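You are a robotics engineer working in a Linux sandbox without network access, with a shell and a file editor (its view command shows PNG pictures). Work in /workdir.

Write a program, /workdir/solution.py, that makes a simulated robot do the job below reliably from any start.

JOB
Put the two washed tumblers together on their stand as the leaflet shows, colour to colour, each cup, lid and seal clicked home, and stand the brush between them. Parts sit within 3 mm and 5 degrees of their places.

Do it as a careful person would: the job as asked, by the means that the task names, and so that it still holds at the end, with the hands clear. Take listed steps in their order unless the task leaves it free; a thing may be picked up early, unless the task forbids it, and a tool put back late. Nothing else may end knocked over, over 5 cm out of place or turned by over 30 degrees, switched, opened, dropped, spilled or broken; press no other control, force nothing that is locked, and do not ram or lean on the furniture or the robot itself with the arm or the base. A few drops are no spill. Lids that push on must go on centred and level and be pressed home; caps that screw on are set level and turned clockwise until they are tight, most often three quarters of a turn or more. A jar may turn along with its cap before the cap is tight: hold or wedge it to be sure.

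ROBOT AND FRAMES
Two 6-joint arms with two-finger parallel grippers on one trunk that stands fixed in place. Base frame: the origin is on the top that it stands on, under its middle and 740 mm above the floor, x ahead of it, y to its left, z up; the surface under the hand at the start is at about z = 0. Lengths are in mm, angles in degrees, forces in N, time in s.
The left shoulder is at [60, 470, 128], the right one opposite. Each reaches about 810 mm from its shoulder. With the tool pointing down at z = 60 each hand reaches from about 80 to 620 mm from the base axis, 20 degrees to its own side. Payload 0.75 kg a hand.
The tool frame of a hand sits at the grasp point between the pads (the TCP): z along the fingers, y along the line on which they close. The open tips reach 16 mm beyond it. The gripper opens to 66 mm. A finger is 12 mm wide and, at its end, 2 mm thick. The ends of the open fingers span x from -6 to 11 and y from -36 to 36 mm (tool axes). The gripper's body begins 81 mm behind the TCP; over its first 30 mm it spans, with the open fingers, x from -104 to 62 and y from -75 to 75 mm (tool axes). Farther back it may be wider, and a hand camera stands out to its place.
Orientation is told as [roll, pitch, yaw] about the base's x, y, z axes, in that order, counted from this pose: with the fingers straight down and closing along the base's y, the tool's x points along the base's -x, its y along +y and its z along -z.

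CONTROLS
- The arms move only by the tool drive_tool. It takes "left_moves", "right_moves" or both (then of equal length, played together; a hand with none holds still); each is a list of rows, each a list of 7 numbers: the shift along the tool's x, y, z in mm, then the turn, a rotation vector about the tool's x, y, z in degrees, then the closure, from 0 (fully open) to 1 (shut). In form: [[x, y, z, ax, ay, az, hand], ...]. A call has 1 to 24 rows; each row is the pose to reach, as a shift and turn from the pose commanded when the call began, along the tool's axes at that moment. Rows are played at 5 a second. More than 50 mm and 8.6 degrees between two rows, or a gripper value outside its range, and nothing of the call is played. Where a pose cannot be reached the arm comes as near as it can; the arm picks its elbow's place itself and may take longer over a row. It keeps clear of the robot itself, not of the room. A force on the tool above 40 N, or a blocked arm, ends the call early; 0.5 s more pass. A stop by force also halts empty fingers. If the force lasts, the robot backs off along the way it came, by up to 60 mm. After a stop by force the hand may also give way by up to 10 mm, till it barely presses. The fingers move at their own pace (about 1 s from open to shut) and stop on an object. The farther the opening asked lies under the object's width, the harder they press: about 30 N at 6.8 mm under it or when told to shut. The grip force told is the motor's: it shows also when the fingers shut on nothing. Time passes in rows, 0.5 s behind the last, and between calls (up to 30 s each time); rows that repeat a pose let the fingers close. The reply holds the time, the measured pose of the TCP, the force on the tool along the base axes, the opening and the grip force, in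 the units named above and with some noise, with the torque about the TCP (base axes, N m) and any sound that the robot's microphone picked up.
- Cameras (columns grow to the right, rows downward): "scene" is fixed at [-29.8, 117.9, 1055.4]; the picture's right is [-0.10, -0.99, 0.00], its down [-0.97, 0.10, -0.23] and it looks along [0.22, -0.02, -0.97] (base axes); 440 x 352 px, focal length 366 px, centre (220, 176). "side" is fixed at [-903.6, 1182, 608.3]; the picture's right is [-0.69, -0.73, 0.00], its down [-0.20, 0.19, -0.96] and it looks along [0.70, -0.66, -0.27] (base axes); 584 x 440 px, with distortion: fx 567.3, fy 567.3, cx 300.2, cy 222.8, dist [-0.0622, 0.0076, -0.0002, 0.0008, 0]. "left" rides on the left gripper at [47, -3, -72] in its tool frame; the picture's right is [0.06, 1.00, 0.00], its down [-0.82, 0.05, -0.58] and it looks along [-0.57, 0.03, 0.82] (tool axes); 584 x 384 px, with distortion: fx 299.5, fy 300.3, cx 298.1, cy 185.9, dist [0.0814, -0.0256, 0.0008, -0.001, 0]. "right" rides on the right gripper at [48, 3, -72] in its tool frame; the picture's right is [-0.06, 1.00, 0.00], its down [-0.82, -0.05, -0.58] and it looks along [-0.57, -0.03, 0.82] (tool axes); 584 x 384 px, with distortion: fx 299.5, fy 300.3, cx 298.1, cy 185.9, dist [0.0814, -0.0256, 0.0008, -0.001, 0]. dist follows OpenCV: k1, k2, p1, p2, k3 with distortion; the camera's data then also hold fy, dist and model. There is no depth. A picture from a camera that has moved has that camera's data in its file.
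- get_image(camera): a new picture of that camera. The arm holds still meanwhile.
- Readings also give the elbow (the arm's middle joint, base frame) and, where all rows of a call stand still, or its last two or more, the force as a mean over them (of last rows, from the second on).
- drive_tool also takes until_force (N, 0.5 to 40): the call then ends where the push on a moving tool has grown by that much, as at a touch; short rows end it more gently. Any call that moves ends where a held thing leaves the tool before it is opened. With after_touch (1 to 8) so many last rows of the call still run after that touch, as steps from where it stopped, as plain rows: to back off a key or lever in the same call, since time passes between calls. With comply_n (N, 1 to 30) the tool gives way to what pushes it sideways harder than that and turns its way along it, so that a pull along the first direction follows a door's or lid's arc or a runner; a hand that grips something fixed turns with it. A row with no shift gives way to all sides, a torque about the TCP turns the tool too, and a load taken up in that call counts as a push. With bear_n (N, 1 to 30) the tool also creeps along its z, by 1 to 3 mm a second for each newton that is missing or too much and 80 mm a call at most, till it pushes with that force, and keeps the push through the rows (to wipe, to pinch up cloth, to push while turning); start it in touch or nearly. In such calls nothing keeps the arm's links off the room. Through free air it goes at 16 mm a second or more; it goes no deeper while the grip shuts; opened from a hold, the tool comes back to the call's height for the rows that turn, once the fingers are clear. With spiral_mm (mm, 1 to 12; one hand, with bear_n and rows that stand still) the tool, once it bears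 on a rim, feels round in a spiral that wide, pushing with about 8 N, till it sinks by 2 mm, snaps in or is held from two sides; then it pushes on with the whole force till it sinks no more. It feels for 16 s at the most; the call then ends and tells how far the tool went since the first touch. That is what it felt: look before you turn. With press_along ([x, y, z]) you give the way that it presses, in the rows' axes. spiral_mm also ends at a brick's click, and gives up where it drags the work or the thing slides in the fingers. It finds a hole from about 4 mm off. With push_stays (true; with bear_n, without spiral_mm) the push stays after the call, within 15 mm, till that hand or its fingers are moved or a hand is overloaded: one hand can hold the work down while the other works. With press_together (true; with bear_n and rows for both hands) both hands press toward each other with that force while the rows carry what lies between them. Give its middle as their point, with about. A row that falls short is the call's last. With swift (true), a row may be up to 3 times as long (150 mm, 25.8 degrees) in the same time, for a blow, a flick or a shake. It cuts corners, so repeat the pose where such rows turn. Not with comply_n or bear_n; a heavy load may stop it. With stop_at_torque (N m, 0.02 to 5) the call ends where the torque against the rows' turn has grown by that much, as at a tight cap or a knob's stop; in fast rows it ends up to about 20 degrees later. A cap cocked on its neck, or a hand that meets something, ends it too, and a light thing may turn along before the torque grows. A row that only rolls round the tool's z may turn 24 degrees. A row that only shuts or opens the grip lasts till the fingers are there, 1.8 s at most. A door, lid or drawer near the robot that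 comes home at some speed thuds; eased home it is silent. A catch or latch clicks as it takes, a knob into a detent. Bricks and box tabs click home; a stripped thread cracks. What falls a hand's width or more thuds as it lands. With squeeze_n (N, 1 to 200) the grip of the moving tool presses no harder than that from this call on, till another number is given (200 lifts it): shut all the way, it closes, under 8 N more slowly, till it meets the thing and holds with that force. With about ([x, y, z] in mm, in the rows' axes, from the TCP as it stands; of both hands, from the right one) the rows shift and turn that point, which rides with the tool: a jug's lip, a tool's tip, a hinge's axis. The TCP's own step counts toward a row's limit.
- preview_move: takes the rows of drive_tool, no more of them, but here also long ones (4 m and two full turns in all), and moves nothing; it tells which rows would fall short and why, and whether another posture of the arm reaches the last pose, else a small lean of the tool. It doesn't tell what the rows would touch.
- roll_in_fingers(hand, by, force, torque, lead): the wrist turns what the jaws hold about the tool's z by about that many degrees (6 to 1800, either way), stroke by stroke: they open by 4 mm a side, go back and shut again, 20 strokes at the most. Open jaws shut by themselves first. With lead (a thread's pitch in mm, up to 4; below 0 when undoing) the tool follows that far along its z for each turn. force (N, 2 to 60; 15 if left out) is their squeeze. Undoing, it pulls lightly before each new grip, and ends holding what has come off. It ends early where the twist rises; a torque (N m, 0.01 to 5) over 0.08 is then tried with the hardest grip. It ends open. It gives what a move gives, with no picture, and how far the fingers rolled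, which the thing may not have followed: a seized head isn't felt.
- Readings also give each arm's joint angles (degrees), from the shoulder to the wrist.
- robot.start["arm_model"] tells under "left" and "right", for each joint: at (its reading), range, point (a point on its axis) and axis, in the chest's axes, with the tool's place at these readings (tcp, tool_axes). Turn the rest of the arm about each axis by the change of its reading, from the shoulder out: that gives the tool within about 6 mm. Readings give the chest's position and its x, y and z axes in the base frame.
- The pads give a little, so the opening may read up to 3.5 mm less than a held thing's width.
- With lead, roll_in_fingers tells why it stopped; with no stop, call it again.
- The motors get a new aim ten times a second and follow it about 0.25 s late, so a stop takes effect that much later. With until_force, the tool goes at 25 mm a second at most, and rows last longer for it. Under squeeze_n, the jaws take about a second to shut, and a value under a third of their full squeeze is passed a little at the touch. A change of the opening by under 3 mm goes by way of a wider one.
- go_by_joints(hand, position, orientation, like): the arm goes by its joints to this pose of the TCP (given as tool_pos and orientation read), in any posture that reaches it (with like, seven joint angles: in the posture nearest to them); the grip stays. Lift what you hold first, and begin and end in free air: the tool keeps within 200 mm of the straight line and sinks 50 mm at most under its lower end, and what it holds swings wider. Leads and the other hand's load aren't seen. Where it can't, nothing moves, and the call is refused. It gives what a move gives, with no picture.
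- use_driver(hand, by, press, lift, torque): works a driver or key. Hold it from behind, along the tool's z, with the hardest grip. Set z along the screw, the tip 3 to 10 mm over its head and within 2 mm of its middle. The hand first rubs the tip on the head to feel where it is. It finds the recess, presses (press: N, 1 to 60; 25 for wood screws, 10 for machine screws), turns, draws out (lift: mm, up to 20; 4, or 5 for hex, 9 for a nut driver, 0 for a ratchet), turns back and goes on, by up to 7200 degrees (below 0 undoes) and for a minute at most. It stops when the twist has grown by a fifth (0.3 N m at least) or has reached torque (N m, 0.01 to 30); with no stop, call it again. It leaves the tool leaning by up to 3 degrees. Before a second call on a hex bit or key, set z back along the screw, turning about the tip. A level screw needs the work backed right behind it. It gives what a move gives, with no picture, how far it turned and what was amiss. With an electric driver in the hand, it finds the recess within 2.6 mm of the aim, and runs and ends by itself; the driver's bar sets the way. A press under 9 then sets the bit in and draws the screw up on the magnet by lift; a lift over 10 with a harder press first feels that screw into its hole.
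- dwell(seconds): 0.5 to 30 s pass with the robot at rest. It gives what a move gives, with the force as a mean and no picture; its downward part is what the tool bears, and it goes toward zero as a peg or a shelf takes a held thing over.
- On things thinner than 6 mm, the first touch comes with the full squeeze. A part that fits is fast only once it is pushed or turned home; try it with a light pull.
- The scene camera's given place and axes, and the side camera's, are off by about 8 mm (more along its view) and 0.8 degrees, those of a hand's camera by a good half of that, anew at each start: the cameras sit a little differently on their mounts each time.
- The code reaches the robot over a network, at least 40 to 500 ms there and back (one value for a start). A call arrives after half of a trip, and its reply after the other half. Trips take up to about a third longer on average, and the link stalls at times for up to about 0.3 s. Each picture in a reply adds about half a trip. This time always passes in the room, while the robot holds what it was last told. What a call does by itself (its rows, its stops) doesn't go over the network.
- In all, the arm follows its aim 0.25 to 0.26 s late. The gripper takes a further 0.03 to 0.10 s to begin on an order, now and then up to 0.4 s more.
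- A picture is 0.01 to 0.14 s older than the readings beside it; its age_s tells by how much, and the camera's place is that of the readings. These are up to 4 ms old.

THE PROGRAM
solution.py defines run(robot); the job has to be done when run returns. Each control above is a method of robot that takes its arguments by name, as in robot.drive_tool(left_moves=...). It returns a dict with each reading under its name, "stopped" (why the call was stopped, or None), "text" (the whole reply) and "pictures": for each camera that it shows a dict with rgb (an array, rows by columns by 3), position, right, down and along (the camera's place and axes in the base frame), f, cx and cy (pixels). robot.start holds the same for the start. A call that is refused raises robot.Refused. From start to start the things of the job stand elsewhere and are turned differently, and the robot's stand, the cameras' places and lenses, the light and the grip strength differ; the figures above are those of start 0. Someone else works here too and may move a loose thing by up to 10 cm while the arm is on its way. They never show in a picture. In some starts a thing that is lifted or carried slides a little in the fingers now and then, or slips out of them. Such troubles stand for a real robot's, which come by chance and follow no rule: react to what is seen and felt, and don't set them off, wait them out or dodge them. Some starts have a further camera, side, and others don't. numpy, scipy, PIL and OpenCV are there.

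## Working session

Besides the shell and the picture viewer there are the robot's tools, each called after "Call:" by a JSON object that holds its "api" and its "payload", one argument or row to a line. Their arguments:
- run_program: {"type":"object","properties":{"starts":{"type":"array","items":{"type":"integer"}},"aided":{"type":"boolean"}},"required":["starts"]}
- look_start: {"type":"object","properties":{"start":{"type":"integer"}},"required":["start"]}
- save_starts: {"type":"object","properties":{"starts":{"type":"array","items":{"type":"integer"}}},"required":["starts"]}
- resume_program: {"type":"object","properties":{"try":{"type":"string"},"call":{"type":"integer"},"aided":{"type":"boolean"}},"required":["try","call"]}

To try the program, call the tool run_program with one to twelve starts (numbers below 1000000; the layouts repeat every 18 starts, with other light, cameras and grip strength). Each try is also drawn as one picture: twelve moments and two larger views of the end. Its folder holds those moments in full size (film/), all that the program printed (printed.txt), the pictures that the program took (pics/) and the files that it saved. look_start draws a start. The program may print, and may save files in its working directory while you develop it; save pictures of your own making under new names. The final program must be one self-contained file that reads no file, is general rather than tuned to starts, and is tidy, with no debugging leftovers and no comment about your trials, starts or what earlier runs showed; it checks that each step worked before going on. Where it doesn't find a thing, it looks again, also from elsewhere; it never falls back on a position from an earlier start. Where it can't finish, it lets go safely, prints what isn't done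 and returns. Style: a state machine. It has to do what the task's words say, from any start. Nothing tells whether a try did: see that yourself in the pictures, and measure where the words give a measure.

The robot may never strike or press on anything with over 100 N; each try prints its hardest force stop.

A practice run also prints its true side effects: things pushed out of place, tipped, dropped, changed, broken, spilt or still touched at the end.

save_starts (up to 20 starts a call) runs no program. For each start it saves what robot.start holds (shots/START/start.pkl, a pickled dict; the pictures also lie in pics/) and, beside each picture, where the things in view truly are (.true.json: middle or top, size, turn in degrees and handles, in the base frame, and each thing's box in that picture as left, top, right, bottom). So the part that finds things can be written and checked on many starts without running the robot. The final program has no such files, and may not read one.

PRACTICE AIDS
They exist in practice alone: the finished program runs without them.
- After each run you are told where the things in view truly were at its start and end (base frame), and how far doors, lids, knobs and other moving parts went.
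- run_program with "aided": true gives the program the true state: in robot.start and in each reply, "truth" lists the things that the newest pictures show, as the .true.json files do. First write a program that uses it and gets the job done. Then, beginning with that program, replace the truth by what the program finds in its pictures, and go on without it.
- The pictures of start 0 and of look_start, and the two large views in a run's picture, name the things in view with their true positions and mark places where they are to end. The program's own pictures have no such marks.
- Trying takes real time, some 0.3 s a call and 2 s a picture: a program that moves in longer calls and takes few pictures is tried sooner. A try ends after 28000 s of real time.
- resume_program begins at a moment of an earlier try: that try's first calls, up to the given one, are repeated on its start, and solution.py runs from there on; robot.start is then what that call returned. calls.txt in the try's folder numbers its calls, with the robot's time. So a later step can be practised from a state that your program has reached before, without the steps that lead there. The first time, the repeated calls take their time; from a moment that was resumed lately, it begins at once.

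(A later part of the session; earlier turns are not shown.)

```bash
cd /workdir && cat src/h_job.py
```

```text
# ----------------------------------------------------------------- the job

# Poses to look at the table from: degrees toward the middle, mm from the shoulder, lean.
SURVEY = ((0, 230, -15), (28, 230, -15), (52, 280, -8), (72, 260, -12))
SWEEP = [(swing, *stance) for swing in (-25, 0, 20, 40, 60, 80, 100) for stance in ((215, -20), (350, -2))]
TRIES, MOST_TROUBLES = 12, 300


def lookout(arm, swing, distance, lean):
    heading = swing * -np.sign(SHOULDER[arm.side][1])
    return pose(SHOULDER[arm.side] * [1, 1, 0] + turn(2, heading) @ [distance, 0, 250], leaning(heading, lean))


class Job:
    """The state machine. Each state does one step and returns the next state; any trouble leads to recover."""

    def __init__(self, robot):
        self.link = Link(robot)
        self.scene = Scene(self.link)
        self.planner = Planner(self.scene)
        self.parts = list(self.scene.parts.values())        # in the leaflet's order
        self.home = set()           # parts that sit in their place, clicked if they click
        self.doubted = set()        # parts that had clicked and may have popped out again
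        self.tries = dict.fromkeys(self.parts, 0)
        self.retouched = dict.fromkeys(self.parts, 0)       # grips in a row on a seated part that did not help
        self.inspections = self.setbacks = 0
        self.part, (self.watcher, self.arm) = self.parts[0], self.scene.arms.values()
        self.plan = self.hover = self.facing = self.origin = None

    def run(self):
        state, troubles = self.survey, 0
        while state and troubles < MOST_TROUBLES:
            try:
                state = state()
            except Exception as trouble:        # whatever it is, the hands are not to stop in the middle of the work
                print(f'{state.__name__} ({self.part.name}): {trouble}')
                state, troubles = self.recover, troubles + 1
        undone = [part.name for part in self.parts if part not in self.home]
        print('Not done: ' + ', '.join(undone) if undone else 'All parts are in their places.')

    # -- getting about

    def travel(self, arm, frame):
        goal, other = arm.solve(frame), self.scene.other(arm)
        if goal is None:
            raise Trouble(f'the {arm.side} hand cannot reach its goal')
        legs = self.planner.route(arm, goal)
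        if legs is None:
            self.park(other)
            legs = self.planner.route(arm, goal, thorough=True)
        if legs is None:
            raise Trouble(f'no clear way for the {arm.side} hand')
        arm.move(*legs)

    def park(self, arm):
        goal = arm.solve(lookout(arm, *SURVEY[0]))
        legs = np.abs(goal - arm.q).max() > 3 and self.planner.route(arm, goal, thorough=True)
        if legs:
            arm.move(*legs)

    def make_room(self, *frames):
        """Parks the watching hand if it is near where the working hand is going."""
        room = Room(self.scene, self.scene.things, (self.watcher, self.watcher.q))
        bodies = [self.arm.body(q) for q in map(self.arm.solve, frames) if q is not None]
        if any((room.from_arm(points) - berth).min() < 28 for points, berth in bodies):
            self.park(self.watcher)

    def post(self, arm, target, watched, busy=(), across=UP):
        """Brings the arm's camera to where it sees the watched things."""
        legs = self.planner.watch_post(arm, target, watched, busy, across)
        if legs:
            arm.move(*legs)
        if arm.closure:
            arm.set_fingers(Arm.OPEN)

    def look_both(self):
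        return {**self.scene.look(self.watcher), **self.scene.look(self.arm)}

    def shows(self, part):
        """Whether the part is where it is taken to be; each hand in turn goes to look."""
        for arm in sorted(self.scene.arms.values(), key=lambda arm: arm is self.arm):
            self.post(arm, part.middle(), [(part, part.frame())])
            if part in self.scene.look(arm):
                return True
        return False

    # -- the part in hand

    @property
    def handling(self):
        return HANDLING[self.part.kind]

    def pick_pose(self):
        frame = self.planner.pick_pose(self.part)
        return end_over(self.part, frame) if self.plan.reversed else frame

    def pick_frames(self):
        """The fingers' frames on the part and over it."""
        hand = self.plan.hand_on(self.pick_pose(), self.plan.heading)
        return hand, raised(hand, self.planner.rise(self.part, self.pick_pose(), self.plan.tips))

    def take(self):
        """Books the part as held. The fingers have centred it between them."""
        arm, frame = self.arm, self.pick_pose()
        self.origin = frame, arm.frame()[:3, :3]
        off_centre = apply(inverse(arm.frame()) @ frame, UP * self.plan.tips)[1]
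        arm.flange.moved_to(arm.q)
        self.part.put(arm.fingers, pose(-off_centre * arm.frame()[:3, 1]) @ frame, (1.5, .5, 1.5, 1, 1.5, 1),
                      arm.frame() @ pose(PAD))
        arm.held = self.part

    def destination(self):
        """Where the part is to go, and how deep it enters there."""
        if self.plan.spot is not None:
            return self.plan.spot, 0.
        return self.planner.seat(self.part), self.handling.entry

    def place_frame(self, height):
        """The fingers' frame that holds the part at a height over its destination."""
        seat, axis = self.destination()[0], self.facing @ self.part.local[:3, 2]
        righting = unit(np.cross(axis, seat[:3, 2])) * angle_between(axis, seat[:3, 2])
        rotation = step_pose(np.r_[0, 0, 0, righting])[:3, :3] @ self.facing
        return pose(seat[:3, 3] + UP * height, rotation) @ pose(-self.part.local[:3, 3])

    def way_down(self):
        """The fingers' frames over the destination, in it and at its mouth."""
        entry = self.destination()[1]
        return [self.place_frame(height) for height in (entry + HOVER - 4, 0, entry + 5)]

    def watch(self, across):
        """Posts the other hand's camera where it sees the part go in."""
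        seat, entry = self.destination()
        watched = [(self.part, raised(seat, entry + 5))]
        if self.plan.spot is None:
            watched.append((self.planner.support(self.part), self.planner.support(self.part).frame()))
        busy = [q for q in map(self.arm.solve, self.way_down()) if q is not None]
        self.post(self.watcher, seat[:3, 3] + UP * entry, watched, busy, across)

    def sight(self):
        return self.destination()[0][:3, 3] - self.watcher.camera.frame()[:3, 3]

    def lean(self):
        """The lean at which the fingers now hold the part upright."""
        return np.degrees(np.arctan2(-self.part.local[0, 2], -self.part.local[2, 2]))

    def measure(self):
        """Measures the part in the fingers and its destination with both cameras."""
        expected = self.destination()[0]
        if self.part not in self.look_both() or not self.holding():
            raise Trouble('it does not show in the fingers')
        if self.scene.stand.lost() or np.linalg.norm((self.destination()[0] - expected)[:3, 3]) > 12:
            raise Trouble('the stand is not where it was')
        if abs(self.lean() - self.plan.lean) > 8:
            raise Trouble('it has swung in the fingers')

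    def height(self):
        return self.arm.frame()[2] @ self.part.local[:, 3] - self.destination()[0][2, 3]

    def holding(self):
        return -5 < self.arm.width - self.handling.width < 2.5

    def off_seat(self, part):
        """How far the part's foot, or its middle, is beside its place."""
        point = part.shape.middle * (part.parent is None)
        return np.hypot(*(apply(part.frame(), point) - self.planner.seat(part)[:3, 3])[:2])

    def askew(self, part):
        """Whether a rod leans in its hole and is worth another grip."""
        return part.kind in RODS and angle_between(part.frame()[:3, 2], UP) > 1.8 and self.retouched[part] < 2

    def has_entered(self):
        """Whether a rod's foot is in its hole: one that meets the rim swings aside with hardly any force."""
        self.part.loosen(self.part.spread((.3, .1, .3, .3, 1.5, .3)))
        seen = self.part in self.scene.look(self.watcher)
        if not seen:
            self.watch(self.sight())
            seen = self.part in self.scene.look(self.watcher)
        return seen and self.off_seat(self.part) < 5

    def lodge(self, part):
        """Takes the part to sit in its seat, within the play that it has there."""
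        play = .1 if part in self.home and HANDLING[part.kind].press else HANDLING[part.kind].play
        tilt = 1 if part.kind in RODS else .1
        part.put(self.planner.support(part), self.planner.seat(part), (play, play, play / 2, tilt, tilt, 0))
        part.fast = part.kind not in RODS

    def jostle(self):
        """A hand has been at work on the stand, which may have shifted, as may the parts in their seats."""
        self.scene.stand.loosen(self.scene.stand.spread((.7, .7, 0, 0, 0, .4)))
        for part in self.parts:
            if self.planner.seated(part) and part.colour == self.part.colour:
                self.lodge(part)

    def listen(self):
        """Books what was heard. A pop does not tell which joint came apart; the lowest is the weakest."""
        while self.link.sounds:
            joints = [part for part in self.parts if HANDLING[part.kind].press and self.part.colour in (part.colour, '')]
            if self.link.sounds.pop(0) == 'pop':
                self.doubt(joints)
                continue
            for part in sorted(joints, key=lambda part: part is not self.part):
                if part not in self.home and self.off_seat(part) < 8:
                    self.home.add(part)
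                    self.doubted.discard(part)
                    self.retouched[part] = 0
                    break

    def doubt(self, parts):
        """Marks the first of these parts that is home to be pressed once more."""
        for part in parts:
            if part in self.home and HANDLING[part.kind].press and self.retouched[part] < 2:
                self.home.remove(part)
                self.doubted.add(part)
                return

    def bear(self, limit):
        """Bears down harder step by step, till a click, till the part gives way or up to the limit."""
        arm = self.arm
        rest, top = arm.aim, arm.frame()[2, 3]
        for force in np.arange(3, limit + 1, 3):
            self.listen()
            if self.part in self.home or arm.frame()[2, 3] < top - 2.5:
                break
            arm.push(rest, force)
        self.listen()

    # -- states

    def survey(self):
        scene = self.scene
        shots = [scene.shoot(arm, self.link.robot.start['pictures'][side]) for side, arm in scene.arms.items()]
        scene.find_leaflet(shots)
        for arm in scene.arms.values():
            for stance in SURVEY[::-1]:
                with contextlib.suppress(Trouble):
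                    self.travel(arm, lookout(arm, *stance))
                    shots.append(scene.shoot(arm))
        scene.survey(shots)
        return self.choose

    def choose(self):
        """Takes up the first part that is not home and has something to go into."""
        self.listen()
        for part in self.parts:
            support = self.planner.support(part)
            ready = support is self.scene.stand or self.planner.seated(support)
            if part not in self.home and self.tries[part] < TRIES and ready:
                self.part, self.setbacks = part, 0
                self.tries[part] += 1
                if part.lost() or self.scene.stand.lost():
                    return self.search
                return self.check if self.planner.seated(part) and not self.handling.press else self.prepare
        return self.inspect

    def search(self):
        """Looks for the stand or the part: in its seat, round the place where it was last, and all over the table."""
        wanted = self.scene.stand if self.scene.stand.lost() else self.part
        views = [(arm, lookout(arm, *stance)) for arm in self.scene.arms.values() for stance in SWEEP]
        if wanted.known:
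            last = wanted.frame()
            views.sort(key=lambda view: np.linalg.norm(apply(view[1], (-100, 0, 240)) - wanted.middle()))
            if wanted is self.part and self.off_seat(wanted) < 40:
                self.lodge(wanted)
                if self.shows(wanted):
                    return self.check
                self.scene.lose(wanted, last)
        for arm, frame in views:
            with contextlib.suppress(Trouble):
                self.travel(arm, frame)
                if arm.closure:
                    arm.set_fingers(Arm.OPEN)
                self.scene.look(arm)
            if not wanted.lost():
                return self.choose
        self.tries[self.part] += 3
        raise Trouble(f'the {wanted.name} is nowhere to be seen')

    def prepare(self):
        part = self.part
        self.plan = self.planner.regrip(part, self.arm) if self.planner.seated(part) else self.planner.plan(part)
        if self.plan is None:
            part.missed = True
            raise Trouble('no hand can take it to its place')
        self.arm, self.watcher = self.plan.arm, self.scene.other(self.plan.arm)
        self.hover = self.pick_frames()[1]
        self.make_room(*self.pick_frames())
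        return self.approach

    def approach(self):
        """Hovers over the part and makes sure that it is still there."""
        arm, part, expected = self.arm, self.part, self.part.middle()
        if abs(arm.width - self.handling.opening) > 2:
            arm.set_fingers(self.handling.opening)
        self.travel(arm, self.hover)
        if part not in self.scene.look(arm) and not self.planner.seated(part):
            part.missed = True
            raise Trouble('it is not where it was')
        return self.grasp if np.linalg.norm(part.middle() - expected) < 12 else self.choose

    def grasp(self):
        arm, part, (goal, over) = self.arm, self.part, self.pick_frames()
        arm.settle(raised(over, 6 - HOVER), PAD, 1.)
        arm.settle(goal, PAD, 1.5)
        arm.set_fingers(0)
        if not self.holding():
            arm.set_fingers(self.handling.opening)
            part.missed = True
            raise Trouble('the fingers did not close on it')
        if not self.planner.seated(part):
            return self.lift
        return self.straighten if part.kind in RODS else self.tighten

    def tighten(self):
        """Presses a part home that sits in its seat but has not clicked, or may have popped out."""
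        arm, part = self.arm, self.part
        self.bear(self.handling.press)
        arm.relax()
        arm.set_fingers(self.handling.opening)
        arm.glide(self.pick_frames()[1], ease=6)
        self.listen()
        if part in self.doubted:
            self.retouched[part] += 1
            self.doubted.remove(part)
            self.home.add(part)
            self.doubt(sorted((p for p in self.parts if p.colour == part.colour or p.kind == 'cup'),
                              key=lambda p: (self.retouched[p], p.colour != part.colour)))
        self.jostle()
        return self.choose

    def straighten(self):
        """Stands a rod upright that leans in its hole."""
        self.take()
        self.facing = self.origin[1]
        self.hover = self.way_down()[0]
        self.arm.settle(self.place_frame(6), self.part.local[:3, 3], .7)
        return self.insert

    def lift(self):
        self.take()
        self.hover = raised(self.arm.frame(), HOVER + 12)
        self.arm.glide(self.hover, ease=6)
        return self.carry

    def carry(self):
        """Brings the part over its destination. A rod may swing between the pads, so it is watched along their line."""
        arm, part, (seat, entry) = self.arm, self.part, self.destination()
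        self.plan.lean = self.lean()
        if seat is self.origin[0]:
            self.facing = self.origin[1]
        else:
            heading = self.planner.best_heading(Room(self.scene), part, self.plan, seat, entry + HOVER)[1]
            if heading is None:
                raise Trouble('the hand has no room at its place')
            self.facing = self.plan.hand_on(seat, heading)[:3, :3]
        frames = self.way_down()
        self.make_room(*frames)
        self.travel(arm, frames[0])
        self.hover = frames[0]
        if self.setbacks % 3 == 2:
            self.watch(self.sight())
        else:
            self.watch(np.cross(self.facing[:, 1], UP) if part.kind in RODS else UP)
        return self.aim

    def aim(self):
        """Brings the part just over its destination, measuring both on the way."""
        part, entry = self.part, self.destination()[1]
        part.loosen(part.spread((1.5, .3, 1.5, .5, 2.5, .5)))
        self.measure()
        self.arm.glide(self.place_frame(entry + 10))
        if part.kind in RODS:
            self.watch(self.sight())
        self.measure()
        self.arm.settle(self.place_frame(entry + 4), part.local[:3, 3], .7)
        return self.insert

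    def insert(self):
        """Lowers the part until it clicks or rests on something."""
        arm, part, (seat, entry) = self.arm, self.part, self.destination()
        press = self.handling.press * (self.plan.spot is None)
        deep_enough, too_deep = (min(entry - 3, 6), -5) if entry else (np.inf, -ROD_HEIGHT)
        moving, entered = True, False
        while moving and part not in self.home and self.height() > too_deep:
            before = self.height()
            if not 12 < before < entry - 7:
                arm.creep(part.local[:3, 3], seat[:3, 3] + UP * (before - 4.5))
            elif entered or part.kind not in RODS or (entered := self.has_entered()):
                arm.glide(self.place_frame(max(before - 40, 7)), pace=12, learn=False)
            else:
                raise Trouble('it has slid past its hole')
            self.listen()
            if before - self.height() < 1.5:
                self.bear(press if press and self.height() < deep_enough else 6 * (self.height() > 2))
                moving = before - self.height() > 2.5
        if part not in self.home and self.height() > deep_enough:
            raise Trouble('it does not go in')
        return self.release

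    def release(self):
        arm, part, seat = self.arm, self.part, self.destination()[0]
        self.hover = raised(arm.frame(), self.planner.rise(part, seat, self.plan.tips))
        arm.held = None
        if self.plan.spot is None:
            self.lodge(part)
            self.jostle()
        else:
            part.put(None, seat, self.scene.room_to_be(part, 3, 2))
        arm.relax()
        arm.set_fingers(self.handling.opening)
        arm.glide(self.hover, ease=6)
        return self.check

    def check(self):
        """Sees that the part is where it was let go. One that does not click is home once it is seen in its seat."""
        part = self.part
        self.listen()
        seen = part in self.look_both() or part in self.home or self.shows(part)
        if not seen:
            self.scene.lose(part, part.frame())
            raise Trouble('it does not show where it was let go')
        if self.planner.seated(part) and part.kind == 'brush' and self.off_seat(part) > 8:
            part.put(None, part.frame(), self.scene.room_to_be(part, 3, 2))
            raise Trouble('it stands beside its tube')
        if self.planner.seated(part) and self.askew(part):
            self.retouched[part] += 1
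            return self.prepare
        if self.planner.seated(part) and not self.handling.press:
            self.home.add(part)
        return self.choose

    def recover(self):
        """After a trouble: tries again with the part in hand, puts it back, or starts anew."""
        arm, part = self.arm, self.part
        if arm.held and not self.holding():
            self.scene.lose(part, part.frame())
            self.home.discard(part)
            arm.held, self.setbacks = None, 0
        self.setbacks += 1
        if not arm.held:
            return self.withdraw if self.setbacks < 3 else self.choose
        if self.setbacks > 7:
            return self.let_go
        if self.setbacks > 4:
            self.plan.spot = self.origin[0]
        return self.withdraw

    def withdraw(self):
        """Goes straight up from where the hand was at work."""
        arm = self.arm
        if arm.closure == 1 and not arm.held:
            arm.set_fingers(self.handling.opening)
        if self.hover is not None:
            off = (self.hover - arm.frame())[:3, 3]
            if off[2] > 3 and np.hypot(*off[:2]) < 30:
                arm.glide(raised(arm.frame(), off[2]), ease=6)
        return self.carry if arm.held else self.choose

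    def let_go(self):
        """The last resort: lowers the part onto what is below it, and opens the fingers there."""
        arm, part = self.arm, self.part
        arm.held, self.hover, self.setbacks = None, arm.frame(), 0
        top = np.inf
        while arm.frame()[2, 3] < top - 4 and arm.straight(raised(arm.frame(), -12)):
            top = arm.frame()[2, 3]
            arm.glide(raised(arm.frame(), -12), learn=False)
        arm.relax()
        self.scene.lose(part, part.frame())
        arm.set_fingers(Arm.OPEN)
        return self.withdraw

    def inspect(self):
        """Looks at the finished work from both sides, and goes back to what is amiss."""
        self.inspections += 1
        if self.inspections > 3 or not self.home:
            return self.finish
        seen = set()
        for arm in self.scene.arms.values():
            self.post(arm, self.scene.stand.middle() + UP * 70, [(part, part.frame()) for part in self.home])
            seen |= set(self.scene.look(arm))
        amiss = {part for part in self.home - seen if part.missed and not self.shows(part)}
        for part in amiss:
            if not any(other.rests_on(part) for other in self.home - amiss):
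                self.home.remove(part)
                self.scene.lose(part, part.frame())
        askew = set(filter(self.askew, self.home))
        self.home -= askew
        return self.choose if amiss or askew or self.link.sounds else self.finish

    def finish(self):
        for arm in self.scene.arms.values():
            with contextlib.suppress(Trouble):
                self.park(arm)


def run(robot):
    Job(robot).run()
```

```bash
cd /workdir && cat src/g_plan.py
```

```text
# ---------------------------------------------------------------- planning

@dataclass
class Handling:
    """How a kind of part is taken and where it goes."""
    support: str        # the kind that it goes into
    seat: float         # its height on that support
    entry: float        # how deep it goes in
    tips: float         # height of the fingertips on the part
    width: float        # its width there
    opening: float
    play: float         # how far it may sit off its place
    press: float = 0.   # force that makes it click, if it clicks


HANDLING = {
    'boot': Handling('stand', 0., 12.4, 17., 59., 66., .55),
    'cup': Handling('boot', 4.3, 25.7, 84., 58., 66., .6, 21.),
    'lid': Handling('cup', 96.35, 8.65, 12., 59., 66., .9, 27.),
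    'seal': Handling('lid', 14.05, 7.85, 11.5, 27., 46., .6, 18.),
    'straw': Handling('seal', -105.6, 124.6, 150., 8., 28., 1.),
    'brush': Handling('stand', 0., 45.8, 152., 8., 28., 1.),
}
HOVER = 22.                         # gap over a part or a seat at which the hand looks once more
FIXED = [(0, 0, 45, 1000)] + [(*at[:2], 85, 170) for at in SHOULDER.values()]       # mast and arm bases
FINGERTIP = hand_blocks(0)[0][:4]
WALLS = np.array([690., 615.])      # how far the room is free ahead and to the sides


def stance(frame):
    """1 for a part that stands, 0 for one that lies, -1 for one upside down."""
    return int(frame[2, 2] / .8)


def end_over(part, frame):
    return frame @ pose(UP * part.shape.height, turn(1, 180))


def awkwardness(q):
    return np.inf if q is None else 40 / (joint_margin(q) + 2) + abs(q[3]) / 40 + abs(q[5]) / 60


@dataclass
class Plan:
    """A grip on a part, told as if the part stood upright, and where the part is taken with it."""
    cost: float
    arm: Arm
    lean: float
    tips: float
    reversed: bool = False      # a straw is taken by its other end
    heading: float = 0.         # for a lying part, counted from straight down
    spot: np.ndarray = None     # the part's pose on the table, if it is to be set down there first

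    def hand_on(self, frame, heading):
        """The fingers' frame on a part with this pose."""
        axis, lean = frame[:3, 2], np.radians(self.lean)
        rotation = turn(2, bearing(axis)) @ turn(1, angle_between(axis, UP)) @ turn(2, -bearing(axis) * stance(frame))
        pad = self.tips + 4.8 * np.cos(lean) + 5 * abs(np.sin(lean))
        hand = pose(frame[:3, 3], rotation) @ pose(UP * pad, leaning(heading, self.lean)) @ pose(-PAD)
        return raised(hand, max(0, 1.5 - apply(hand, FINGERTIP)[:, 2].min()))


def cheapest(plans):
    return min((plan for plan in plans if np.isfinite(plan.cost)), key=lambda plan: plan.cost, default=None)


class Room:
    """The things as upright cylinders, for keeping a hand and its load clear of them."""

    def __init__(self, scene, without=(), other=None):
        rows = FIXED + [(x, y, 7, ROD_HEIGHT + 4) for x, y, _ in scene.rest]
        for thing in scene.things:
            if not thing.known or thing in without or thing.held():
                continue
            frame, shape = thing.frame(), thing.shape
            if thing.kind == 'stand':
                rows += [(*apply(frame, (x, 0, 0))[:2], 48, BOARD_TOP + 12.4) for x in (-56, 0, 56)]
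                rows.append((*apply(frame, TUBE_AT)[:2], 10.2, shape.height))
            elif frame[2, 2] > .98:
                rows.append((*thing.middle()[:2], shape.radius + 2 * (thing.parent is None), frame[2, 3] + shape.height))
            else:
                axis = apply(frame, np.outer(np.linspace(0, shape.height, int(shape.height / 20) + 2), UP))
                rows += [(x, y, max(shape.radius, 15), z + shape.radius) for x, y, z in axis]
        self.cylinders, self.leaflet = np.array(rows, float), scene.leaflet
        self.capsules = [] if other is None else self.arm_capsules(*other)

    @staticmethod
    def arm_capsules(arm, q):
        frame, elbow = arm.frame(q), elbow_at(arm.side, q)
        wrist = apply(frame, (0, 0, -200))
        hand = [((0, 0, -200), (0, 0, -20), 50), ((0, -50, -85), (0, 50, -85), 45), ((40, 0, -90), (-80, 0, -105), 42)]
        return [(SHOULDER[arm.side], elbow, 55), (elbow, wrist, 55)] + [(*apply(frame, (a, b)), r) for a, b, r in hand]

    def distance(self, points):
        middle = points.mean(0)
        reach = np.linalg.norm(points - middle, axis=1).max() + 50
        x, y, radius, top = self.cylinders[np.hypot(*(self.cylinders[:, :2] - middle[:2]).T) - self.cylinders[:, 2] < reach].T
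        beside, above = np.hypot(points[:, :1] - x, points[:, 1:2] - y) - radius, points[:, 2:] - top
        gaps = np.where((beside > 0) & (above > 0), np.hypot(beside, above), np.maximum(beside, above))
        gaps = [gaps.min(1, initial=200), points[:, 2], (WALLS - np.abs(points[:, :2])).min(1)]
        if self.leaflet.frame is not None:
            gaps.append(self.leaflet.distance(points))
        return np.min(gaps + [self.from_arm(points)], 0)

    def from_arm(self, points):
        gaps = np.full(len(points), 200.)
        for a, b, radius in self.capsules:
            along = np.clip((points - a) @ (b - a) / ((b - a) @ (b - a)), 0, 1)
            gaps = np.minimum(gaps, np.linalg.norm(points - a - along[:, None] * (b - a), axis=1) - radius - 15)
        return gaps

    def gaps(self, arm, q, width, load=None):
        """Spare room of the arm at readings q: of the fingertips and load, and of all the rest."""
        points, berth = arm.body(q, width, load)
        spare = self.distance(points) - berth
        return spare[berth < 2].min(), spare[berth >= 2].min()


class Planner:
    def __init__(self, scene):
        self.scene = scene

    def support(self, part):
        kind = HANDLING[part.kind].support
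        return self.scene.stand if kind == 'stand' else self.scene.parts[kind, part.colour]

    def seat(self, part):
        """Where the part belongs."""
        at = {'boot': RING_AT.get(part.colour), 'brush': TUBE_AT}.get(part.kind, UP * HANDLING[part.kind].seat)
        frame = self.support(part).frame()
        if part.kind == 'straw':
            return pose(apply(frame, UP * 10) + at - UP * 10)
        return pose(apply(frame, at))

    def seated(self, part):
        return part.known and part.parent is self.support(part)

    def stack(self, part):
        """The part and what sits on it, but for a straw that stands out of it."""
        return [thing for thing in self.scene.things if thing is part or thing.rests_on(part) and thing.kind not in RODS]

    def rise(self, part, frame, tips):
        """How far the hand rises from its grip to be clear of the part."""
        top = max((inverse(part.frame()) @ thing.frame())[2, 3] + thing.shape.height for thing in self.stack(part))
        return HOVER + {1: top - tips, 0: part.shape.radius + 8, -1: tips}[stance(frame)]

    def pick_pose(self, part):
        """A part that is to click is taken as it ought to sit, so that the fingers centre it."""
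        return self.seat(part) if self.seated(part) and part.kind not in RODS else part.frame()

    @staticmethod
    def best_heading(room, part, grip, frame, rise):
        """The handiest heading at which the grip has room on the part and on the way up: its cost, and itself."""
        arm, width, ranked = grip.arm, HANDLING[part.kind].opening, []
        for heading in range(-180, 180, 15) if stance(frame) else [180 * (grip.lean < 0)]:
            hand = grip.hand_on(frame, heading)
            low = arm.solve(raised(hand, -3))
            high = None if low is None else arm.solve(raised(hand, rise))
            if high is not None:
                ranked.append(((awkwardness(low) + awkwardness(high)) / 2, heading, arm.solve(hand), high))
        best = np.inf, None
        for cost, heading, q, high in sorted(ranked, key=lambda option: option[0]):
            if cost < best[0] and q is not None:
                tips, body = room.gaps(arm, q, width)
                if tips > -1 and body > 0 and min(room.gaps(arm, high, width)) > 3:
                    best = min(best, (cost + 30 / (min(body, 25) + 3) - 1, heading))
        return best

    def grips(self, part, frame):
        """The grips that suit a part with this pose. Those off its usual place only serve to move it."""
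        tips, rod = HANDLING[part.kind].tips, part.kind in RODS
        if stance(frame) < 0:
            leans = [(0, lean, tips) for lean in (-140, -130, 130, 140)]
        elif stance(frame) and not rod:
            leans = [((lean / 18) ** 2, lean, tips) for lean in (-20, -10, 0, 10, 20, 28, 35, 42)]
        else:
            leans = [((side < 0) + abs(lean - 55) / 25, side * lean, at) for side in (1, -1)
                     for lean in (40, 55, 70, 80, 90, 100, 110, 120) for at in ((tips, 85, 20) if rod else (tips,))]
        return [Plan(cost, arm, lean, at) for arm in self.scene.arms.values() for cost, lean, at in leans]

    def picks(self, room, part, frame):
        """The ways to take the part, cheapest first. The end of a straw that lies beside the bristles is to go up."""
        found, brush = [], self.scene.parts['brush', '']
        for other_end in {False, part.kind == 'straw' and not stance(frame)}:
            taken = end_over(part, frame) if other_end else frame
            contrary = part.kind == 'straw' and brush.known and taken[:3, 2] @ brush.frame()[:3, 2] < -.95
            for grip in self.grips(part, taken):
                cost, heading = self.best_heading(room, part, grip, taken, self.rise(part, taken, grip.tips))
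                if heading is not None:
                    found.append(replace(grip, cost=grip.cost + cost + 12 * contrary, reversed=other_end, heading=heading))
        return sorted(found, key=lambda pick: pick.cost)

    def regrip(self, part, handy):
        """The best way to take hold of a part in its seat, preferably with the arm that is at hand."""
        picks = self.picks(Room(self.scene, self.stack(part)), part, self.pick_pose(part))
        return cheapest(replace(pick, cost=pick.cost - 4 * (pick.arm is handy))
                        for pick in picks if pick.tips == HANDLING[part.kind].tips)

    def plan(self, part):
        """The best way to get the part to its seat: at once, or by way of free spots where it is taken anew.

        At the last such spot it is stood upright; before that it may be laid on its side, to turn it or get at it.
        """
        room, handling = Room(self.scene, [part]), HANDLING[part.kind]

        @functools.cache
        def seating(arm, lean):
            grip = Plan(0, arm, lean, handling.tips)
            return self.best_heading(room, part, grip, self.seat(part), handling.entry + HOVER)[0]

        def way_from(frame, tilts):
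            picks = self.picks(room, part, frame)
            best = cheapest(replace(pick, cost=pick.cost + seating(pick.arm, pick.lean))
                            for pick in picks if pick.tips == handling.tips)
            for index, tilt in enumerate(tilts):
                if picks and (best is None or best.cost > 18 and tilt == 0):
                    ways = self.relays(room, part, picks, tilt, lambda spot: way_from(spot, tilts[:index]))
                    best = cheapest(filter(None, [best, *ways]))
            return best

        return way_from(part.frame(), [tilt for tilt in RESTS[part.kind] if tilt == 0 or 80 < tilt < 100])

    def relays(self, room, part, picks, tilt, way_on):
        """Yields a few plans that set the part down at a tilt, on a free spot from which there is a way on."""
        points = np.mgrid[140:501:30, -560:561:30, :1].reshape(3, -1).T
        bare = Room(self.scene, [part])
        bare.cylinders[:, 3] = 1000
        free = np.minimum(bare.distance(points + UP * 200) - (part.shape.reach if tilt else part.shape.radius), 50)
        for taker in self.scene.arms.values():
            strain = np.max([np.abs(np.linalg.norm(points - SHOULDER[arm.side], axis=1) - 400)
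                             for arm in (picks[0].arm, taker)], 0)
            spots = [self.scene.resting(part, points[i], bearing(points[i] - SHOULDER[taker.side]) + yaw, tilt)
                     for i in np.argsort(strain - 3 * free)[:12] if free[i] > 15
                     for yaw in ((0, 180, 60, -60, 120, -120) if tilt else (0,))]
            given = (cheapest(replace(pick, cost=pick.cost + self.best_heading(room, part, pick, spot, HOVER + 15)[0], spot=spot)
                              for pick in picks[:8]) for spot in spots)
            onward = ((plan, way_on(plan.spot)) for plan in itertools.islice(filter(None, given), 10))
            plans = (replace(plan, cost=2 + plan.cost + way.cost) for plan, way in onward if way)
            yield from itertools.islice(plans, 1 if tilt else 3)

    def watch_post(self, arm, target, watched, busy, across):
        """The route to where the arm best sees the (thing, frame) pairs, clear of the other's busy poses.

        A picture tells little of depth, so the sight is to run across the direction in which the place is unsure.
        """
        def sight_cost(eye):
            return np.linalg.norm(eye - target) / 100 + 4 * (unit((eye - target)[:2]) @ unit(across[:2])) ** 2

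        scene, other = self.scene, self.scene.other(arm)
        rooms = [Room(scene, other=(other, q)) for q in (other.q, *busy)]
        ranked = [(sight_cost(arm.camera.frame()[:3, 3]) - .5, arm.q)]
        for swing in (0, -20, 20, -40, 40, -60, 60):
            heading = bearing(target - SHOULDER[arm.side]) + swing
            for distance in (230, 290, 360, 440):
                for slope, aside in ((20, 30), (32, 28), (45, 20), (60, 17)):
                    eye = target - turn(2, heading) @ turn(1, slope) @ [distance, 0, 0]
                    q = arm.solve(pose(eye, leaning(heading, 90 - slope - aside)) @ pose(-arm.camera.local[:3, 3]))
                    if q is not None:
                        ranked.append((sight_cost(eye) + awkwardness(q) / 10 + abs(slope - 32) / 60, q))
        best = np.inf, None
        for cost, q in sorted(ranked, key=lambda option: option[0]):
            if cost >= best[0]:
                break
            if min(min(room.gaps(arm, q, arm.width)) for room in rooms) > 30:
                view = scene.view(arm, arm.frame(q), other.frame(busy[-1] if busy else None))
                cost += 5 * (1 - np.mean([view.edges(thing, frame)[3] for thing, frame in watched]))
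                legs = None if cost >= best[0] else [] if q is arm.q else self.route(arm, q)
                if legs is not None:
                    best = cost, legs
        return best[1]

    def route(self, arm, goal, thorough=False):
        """Legs of joint readings that take the arm and its load clear of everything to the goal, or None."""
        room = Room(self.scene, other=(self.scene.other(arm), self.scene.other(arm).q))
        load = None
        if arm.held:
            shape = arm.held.shape
            axis = np.outer(np.linspace(0, shape.height, 14), UP)
            load = apply(arm.held.local, np.vstack([shape.hull, axis]))
        loose = [thing.shape.height for thing in self.scene.things if thing.parent is None and thing.kind not in RODS]
        floor = 0 if arm.held else max(loose) + 20

        def spare(q):
            return np.array([min(room.gaps(arm, q, arm.width, load)), arm.frame(q)[2, 3] - 16])

        ends = [(arm.frame(q)[:3, 3], spare(q)) for q in (arm.q, goal)]
        if ends[1][1][0] < 0:
            return None

        def free(q):
            at = arm.frame(q)[:3, 3]
            near_ends = [had - 4 + np.hypot(*(at - end)[:2]) * np.array([.25, .8]) for end, had in ends]
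            return (spare(q) >= np.min([[22, floor]] + near_ends, 0)).all()

        def exits(q):
            frame = arm.frame(q)
            inward = unit((SHOULDER[arm.side] - frame[:3, 3]) * [1, 1, 0])
            return [arm.solve(pose(UP * up + inward * back) @ frame)
                    for up, back in ((35, 0), (70, 0), (70, 40), (110, 0), (110, 80), (160, 0), (160, 120), (230, 160))]

        stops, random = [arm.q, goal], np.random.default_rng(0)
        detours = [arm.q + (goal - arm.q) * share + random.normal(size=6) * [20, 15, 20, 20, 25, 20] - [0, 10, 0, 0, 0, 0]
                   for share in random.uniform(-.3, 1.3, 60).clip(0, 1)]
        for more in (exits(arm.q) + exits(goal), detours)[:2 if thorough else 1]:
            stops += [q for q in more if joint_margin(q) > 0 and free(q)]
            way = shortest_way(np.array(stops), free)
            if way:
                return [[q] for q in way]
        return None


def shortest_way(stops, free):
    """The joint readings to go by from the first stop to the second, with all between them free, or None."""
    length = np.abs((stops[:, None] - stops) * [8, 8, 6, 3, 3, 2]).max(2)
    cost, checked = length + 60, np.zeros(length.shape, bool)
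    while True:
        before, way = dijkstra(cost, indices=0, return_predecessors=True)[1], [1]
        while way[-1] > 0:
            way.append(before[way[-1]])
        if way[-1] < 0:
            return None
        for a, b in zip(way, way[1:]):
            shares = sorted(np.linspace(0, 1, int(length[a, b] / 18) + 3)[1:-1], key=lambda share: abs(share - .5))
            if not checked[a, b] and not all(free(stops[a] + (stops[b] - stops[a]) * share) for share in shares):
                cost[a, b] = cost[b, a] = 0
                break
            checked[a, b] = checked[b, a] = True
        else:
            return list(stops[way[-2::-1]])
```

```bash
cd /workdir && cat src/f_scene.py
```

```text
# ------------------------------------------------------------------- scene

RODS = ('straw', 'brush')
ROD_HEIGHT = 15.                    # about how high a rod lies, on its rest or beside it
SURE, FOUND, KEPT = .78, .66, .5    # scores that leave no doubt, and that a new and a tracked thing must reach


def clusters(points, radius, most):
    """Middles of the densest groups of table points."""
    middles = []
    while len(points) > 5 and len(middles) < most:
        near = np.linalg.norm(points[:, None] - points, axis=2) < radius
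        group = near[near.sum(1).argmax()]
        middles.append(points[group].mean(0))
        points = points[np.linalg.norm(points - middles[-1], axis=1) > radius]
    return middles


def streaks(points, most):
    """Both ends of the longest thin streaks among table points."""
    found = []
    while len(points) > 15 and len(found) < most:
        angles = np.radians(np.arange(0, 180, 2))
        across = points[:, :2] @ [-np.sin(angles), np.cos(angles)]
        gap = np.abs(across[::len(points) // 40 + 1, None] - across)
        near = (gap < 5) & (np.linalg.norm(points[::len(points) // 40 + 1, None] - points, axis=2) < 180)[..., None]
        merit = near.sum(1) - ((gap > 8) & (gap < 16)).sum(1)
        seed, angle = np.unravel_index(merit.argmax(), merit.shape)
        line = np.flatnonzero(near[seed, :, angle])
        along = points[line, :2] @ [np.cos(angles[angle]), np.sin(angles[angle])]
        run = max(np.split(line[np.argsort(along)], np.flatnonzero(np.diff(np.sort(along)) > 25) + 1), key=len)
        streak, points = points[run], np.delete(points, run, 0)
        direction = np.linalg.svd(streak - streak.mean(0), full_matrices=False)[2][0]
        ends = np.percentile((streak - streak.mean(0)) @ direction, [1, 99])
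        if np.ptp(ends) > 45:
            found.append(streak.mean(0) + ends[:, None] * direction)
    return found


class Leaflet:
    """The leaflet stands facing the robot like a tent; it is lighter than what lies before and beside it."""
    BACK, HALF, HEIGHT = 96., 210., 265.
    PLACES = np.mgrid[280:680:6, -280:281:12, :1].reshape(3, -1).T
    YAWS = range(-12, 13, 3)

    def __init__(self):
        self.merit, self.frame = np.zeros((len(self.YAWS), len(self.PLACES))), None

    def weigh(self, picture, view):
        foot = [[(4, y, 12), (-12, y, 0)] for y in range(-195, 196, 30)]
        sides = [[(z * self.BACK / self.HEIGHT, side * (self.HALF - inset), z) for inset in (10, -14)]
                 for side in (1, -1) for z in (25, 60, 95)]
        maps = np.array([np.log(cv2.GaussianBlur(picture.light, (0, 0), 1)), view.mask == 0])
        for merit, yaw in zip(self.merit, self.YAWS):
            pairs = np.array(foot + sides) @ turn(2, yaw).T + self.PLACES[:, None, None]
            pixels = picture.lens.project(apply(inverse(view.camera), pairs))
            light, shown = (picture.lens.lookup(maps, layer, pixels) for layer in (0, 1))
            merit += (np.clip(light[..., 0] - light[..., 1] - .1, -.3, .3) * shown.min(2)).sum(1)
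        if self.merit.max() > 1.5:
            yaw, place = np.nonzero(self.merit > .95 * self.merit.max())
            self.frame = pose(self.PLACES[place].mean(0), turn(2, np.array(self.YAWS)[yaw].mean()))

    def face(self):
        corners = np.array([(-12, self.HALF + 12, 0), (self.BACK, self.HALF + 12, self.HEIGHT)])
        return apply(self.frame, np.vstack([corners, corners * [1, -1, 1]]))

    def distance(self, points):
        x, y, z = apply(inverse(self.frame), points).T
        before = (z * self.BACK - x * self.HEIGHT) / np.hypot(self.BACK, self.HEIGHT)
        return np.max([before - 5, np.abs(y) - self.HALF - 12, z - self.HEIGHT], 0)


@dataclass
class Shot:
    """A hand's picture, both arms' readings at that moment, and the things confirmed in it so far."""
    arm: Arm
    data: dict
    readings: dict
    seen: set


class Scene:
    """Finds the things in the hands' pictures and keeps track of them."""

    def __init__(self, link):
        self.link, self.belief = link, Belief()
        self.arms = link.arms = {side: Arm(link, side, self.belief) for side in SHOULDER}
        self.stand = Thing(self.belief, 'stand', '', stand_shape())
        self.leaflet, self.rest = Leaflet(), []
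        self.parts = {(kind, colour): Thing(self.belief, kind, colour, part_shape(kind, colour))
                      for kind in ('boot', 'cup', 'lid', 'seal', 'straw', 'brush')
                      for colour in (('',) if kind == 'brush' else COLOURS)}
        self.things = [self.stand, *self.parts.values()]

    def present(self):
        return [thing for thing in self.things if not thing.lost()]

    def other(self, arm):
        return self.arms['left' if arm.side == 'right' else 'right']

    def view(self, arm, frame=None, other_frame=None, without=None):
        """The view of the arm's camera as of the last shot studied, or with the hands at the given frames."""
        other = self.other(arm)
        if frame is None:
            frame, other_frame = arm.frame(arm.flange.q), other.frame(other.flange.q)
        return View(arm.lens, arm.camera_at(frame), arm.blocks(frame)[:4] + other.blocks(other_frame),
                    [thing for thing in self.present() if thing is not without])

    def shoot(self, arm, data=None):
        data = data or self.link.call('get_image', camera=arm.side)['pictures'][arm.side]
        other = self.other(arm)
        return Shot(arm, data, {arm: arm.sharpened(camera_pose(data) @ inverse(arm.mount)), other: other.q}, set())

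    def recall(self, shot):
        for arm, q in shot.readings.items():
            arm.flange.moved_to(q)
        return Picture(shot.data)

    def look(self, arm):
        """Takes a picture and updates all from it. Returns the fits of the things that it confirms."""
        return self.study(self.shoot(arm), self.things)

    def study(self, shot, wanted, least=KEPT):
        """Tracks the known things that the shot has not yet confirmed, and searches it for the wanted ones."""
        arm, picture = shot.arm, self.recall(shot)
        if arm.width > arm.OPEN - .3 and arm.fingers not in shot.seen:
            self.calibrate(arm, picture)
        eye, fits = arm.camera.frame()[:3, 3], {}
        for thing in sorted((t for t in self.things if t.known and t not in shot.seen),
                            key=lambda t: (t is not self.stand, np.linalg.norm(t.middle() - eye))):
            fits[thing] = self.track(arm, picture, thing, least)
        for group in ([self.stand], self.parts.values()):
            fits.update(self.discover(arm, picture, [t for t in group if t in wanted and t.lost()], least))
        fits = {thing: fit for thing, fit in fits.items() if fit}
        shot.seen.update([arm.fingers], fits)
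        return fits

    def find_leaflet(self, shots):
        self.leaflet = Leaflet()
        for shot in shots:
            self.leaflet.weigh(self.recall(shot), self.view(shot.arm))

    def survey(self, shots):
        """Studies shots of a scene at rest, the surest things first, since these settle the arms' errors."""
        for wanted, least in (([self.stand], SURE), (self.things, SURE), (self.things, KEPT)):
            self.find_leaflet(shots)
            for shot in shots:
                self.study(shot, wanted, least)
        for thing in self.things:
            thing.missed &= sum(thing in shot.seen for shot in shots) < 2
        self.rest = self.rest_bars(*(self.parts['straw', colour] for colour in COLOURS))

    @staticmethod
    def rest_bars(one, other):
        """Points along the two bars of the rest, across which the straws lie side by side."""
        apart = other.middle() - one.middle()
        if one.lost() or other.lost() or np.linalg.norm(apart) > 110:
            return []
        return [one.middle() + apart * share + one.frame()[:3, 2] * end
                for share in np.linspace(-.2, 1.2, 12) for end in (-40, 40)]

    def fit(self, arm, picture, view, thing, frame, extra=0.):
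        jacobian = self.jacobian(arm, thing, frame)
        return Fit(picture, view, thing, frame, jacobian @ self.belief.cov @ jacobian.T + extra)

    @staticmethod
    def jacobian(arm, thing, frame):
        """How the thing steps before the camera with each of the estimated errors."""
        return adjoint(inverse(frame)) @ (thing.jacobian() - arm.camera.jacobian())

    def accept(self, arm, fit):
        self.belief.update(self.jacobian(arm, fit.thing, fit.frame), fit)

    def calibrate(self, arm, picture):
        """The open fingers tell where the camera sits on the hand."""
        view = View(arm.lens, arm.camera.frame(), [], [])
        fit = self.fit(arm, picture, view, arm.fingers, arm.fingers.frame()).solve()
        if fit.score > KEPT:
            self.accept(arm, fit)

    def track(self, arm, picture, thing, least):
        view = self.view(arm)
        fit = self.fit(arm, picture, view, thing, thing.frame())
        size = fit.scale * min(thing.shape.radius, 30)
        if not fit.usable or fit.shown < .2 or size < 2.2:
            return None
        fit = fit.solve()
        if fit.score < .7 and not thing.fast:
            shaken = thing.spread(self.freedom(thing))
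            second = max((self.fit(arm, picture, view, thing, frame, shaken).solve() for frame in self.swings(thing)),
                         key=lambda fit: fit.score * (fit.shown > .35))
            if second.score > max(fit.score + .15, FOUND) and second.shown > .35:
                if np.linalg.norm(second.pixels(second.points) - fit.pixels(second.points), axis=1).mean() > 1.8:
                    thing.loosen(shaken)
                    thing.local = thing.local @ inverse(thing.frame()) @ second.frame
                    fit = second
                else:
                    fit.score = second.score
        if KEPT < fit.score < SURE and self.mistaken(arm, picture, fit):
            thing.known = False
        elif fit.score > least:
            self.accept(arm, fit)
            thing.missed = False
            return fit
        elif fit.shown > .5 and fit.scale > .75 and (fit.score < .3 or fit.paint < .4):
            thing.missed = True
        return None

    def mistaken(self, arm, picture, fit):
        """Whether what was taken for a part on the table looks more like another part of its colour."""
        thing = fit.thing
        if not thing.loose() or thing.kind in RODS or fit.shown < .5:
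            return False
        view, at = self.view(arm, without=thing), apply(fit.result(), thing.shape.middle)
        rivals = [part for part in self.parts.values() if part.colour == thing.colour and part.kind not in (thing.kind, *RODS)]
        fits = (self.guess(arm, picture, view, rival, self.resting(rival, at, 0, 0), .6).solve() for rival in rivals)
        return any(other.score > fit.score + .12 and other.shown > .5 for other in fits)

    @staticmethod
    def room_to_be(thing, shift, twist):
        """Deviations of a thing on the table. A rod may lie on its rest, beside it or half on it."""
        return np.array([shift, shift, 6, 2, 2, twist] if thing.kind in RODS else [shift, shift, .3, .1, .1, twist])

    def lose(self, thing, frame):
        """The thing is gone from where it was last; it is to be sought on the table below."""
        thing.put(None, self.resting(thing, apply(frame, thing.shape.middle), 0, RESTS[thing.kind][0]),
                  self.room_to_be(thing, 10, 5))
        thing.missed = True

    def freedom(self, thing):
        """How far a thing may have shifted unnoticed."""
        if thing.parent is None:
            return self.room_to_be(thing, 8, 5)
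        return (4, 1, 4, 3, 8, 3) if thing.held() else (4, 4, 1.5, 2, 2, 0)

    @staticmethod
    def swings(thing):
        """Poses to seek a thing from: one in the fingers may have swung between the pads."""
        return [thing.frame() @ thing.pivot @ pose(rotation=turn(1, angle)) @ inverse(thing.pivot)
                for angle in ((0, -14, 14, -28, 28) if thing.held() else (0,))]

    def discover(self, arm, picture, wanted, least):
        """Searches the picture for things whose place is not known."""
        if not wanted:
            return {}
        view = self.view(arm)
        explained = view.mask.copy()
        for thing, frame in view.placed:
            for piece in thing.shape.pieces:
                arm.lens.cover(explained, apply(inverse(view.camera) @ frame, piece.hull), 3)
        if self.leaflet.frame is not None:
            arm.lens.cover(explained, apply(inverse(view.camera), self.leaflet.face()), 3)
        candidates = []
        for thing in wanted:
            fits = []
            for frame in self.guesses(picture, view, thing, explained):
                fit = self.guess(arm, picture, view, thing, frame, 1.)
                if fit.usable and fit.shown > .3:
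                    fits.append((fit.search(.3), fit))
            for _, fit in sorted(fits, key=lambda x: -x[0])[:3]:
                candidates.append(max(fit.refine(), self.guess(arm, picture, view, thing, fit.result(), .3).solve(),
                                      key=lambda f: f.score))
        found = {}
        for fit in sorted(candidates, key=lambda f: -f.score):
            thing, frame = fit.thing, fit.result()
            if thing not in found and fit.score > max(least, FOUND) and self.complete(fit) and self.room_for(thing, frame):
                thing.put(None, self.levelled(thing, frame, view.camera[:3, 3]), self.room_to_be(thing, 25, 8))
                found[thing] = self.track(arm, picture, thing, KEPT)
                thing.missed = not found[thing]
        return found

    def guess(self, arm, picture, view, thing, frame, freedom):
        """A fit that starts from a rough place on the table."""
        carry = adjoint(inverse(frame))
        camera = carry @ arm.camera.jacobian()
        free = carry @ adjoint(pose(apply(frame, thing.shape.middle))) * self.room_to_be(thing, 12, 6) * freedom
        return Fit(picture, view, thing, frame, camera @ self.belief.cov @ camera.T + free @ free.T)

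    def complete(self, fit):
        """Whether enough of a new thing shows to tell what and where it is: its paints, and of a rod an end."""
        if fit.thing is self.stand:
            return fit.shown > .5 and fit.paints_seen == 3
        if fit.thing.kind in RODS:
            return fit.shown > .4 and max(fit.ends(), default=0) > .5
        return fit.shown > .6 and fit.paints_seen == 1

    def room_for(self, thing, frame):
        middle = apply(frame, thing.shape.middle)
        if thing is self.stand:
            return True
        if not self.stand.lost() and (np.abs(apply(inverse(self.stand.frame()), middle)[:2]) < BOARD).all():
            return False
        return all(np.linalg.norm((other.middle() - middle)[:2]) > 20 for other in self.present() if other is not thing)

    @staticmethod
    def resting(thing, at, yaw, tilt):
        """The pose of a thing that rests on the table with its middle over a point."""
        rotation = turn(2, yaw) @ turn(1, tilt)
        height = ROD_HEIGHT if thing.kind in RODS else -((thing.shape.hull - thing.shape.middle) @ rotation[2]).min()
        return pose(np.r_[at[:2], thing.shape.middle[2] if tilt == 0 else height] - rotation @ thing.shape.middle, rotation)

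    def levelled(self, thing, frame, eye):
        """The resting pose that looks most like this one from the eye."""
        tilt = min(RESTS[thing.kind], key=lambda tilt: abs(tilt - angle_between(frame[:3, 2], UP)))
        yaw = bearing(frame[:3, 2 if tilt % 180 else 0])
        sight = apply(frame, thing.shape.middle) - eye
        height = apply(self.resting(thing, eye, yaw, tilt), thing.shape.middle)[2]
        return self.resting(thing, eye + sight * (height - eye[2]) / sight[2], yaw, tilt)

    def guesses(self, picture, view, thing, explained):
        def painted(paint, height):
            rows, columns = np.nonzero((picture.paints[PAINTS.index(paint)] > .6) & (explained == 0))
            if len(rows) < 20:
                return np.zeros((0, 3))
            rays = picture.lens.rays(np.c_[columns, rows][::len(rows) // 3000 + 1]) @ view.camera[:3, :3].T
            rays = rays[unit(rays)[:, 2] < -.3]
            points = view.camera[:3, 3] + rays * (height - view.camera[2, 3]) / rays[:, 2:]
            points = points[(np.abs(points[:, :2] - [330, 0]) < [400, 720]).all(1)]
            return points[::len(points) // 600 + 1]

        if thing.kind == 'stand':
            return [pose(at - turn(2, yaw) @ RING_AT[colour] - 8 * UP, turn(2, yaw)) for colour in COLOURS
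                    for at in clusters(painted(colour[0], BOARD_TOP + 8), 55, 4) for yaw in range(0, 360, 15)
                    if self.wood_beside(picture, view, at, turn(2, yaw) @ RING_AT[colour])]
        if thing.kind in RODS:
            paint, beyond = thing.colour[:1] or 'l', thing.shape.pieces[0].height - thing.shape.middle[2]
            return [self.resting(thing, b - unit(b - a) * beyond, bearing(b - a), 90)
                    for ends in streaks(painted(paint, ROD_HEIGHT), 4) for a, b in (ends, ends[::-1])]
        return [self.resting(thing, at, yaw, tilt) for tilt in (RESTS[thing.kind] if thing.known else (0,))
                for at in clusters(painted(thing.colour[0], thing.shape.radius if tilt % 180 else thing.shape.middle[2]),
                                   1.3 * thing.shape.reach, 5)
                for yaw in range(0, 360, 24 if tilt % 180 else 360)]

    @staticmethod
    def wood_beside(picture, view, ring, offset):
        points = ring - (offset * np.array([[0], [.8], [1], [1.2], [2]]) * [1, 1, 0])
        pixels = picture.lens.project(apply(inverse(view.camera), points))
        return picture.lens.lookup(picture.paints, PAINTS.index('w'), pixels).mean() > .5
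```

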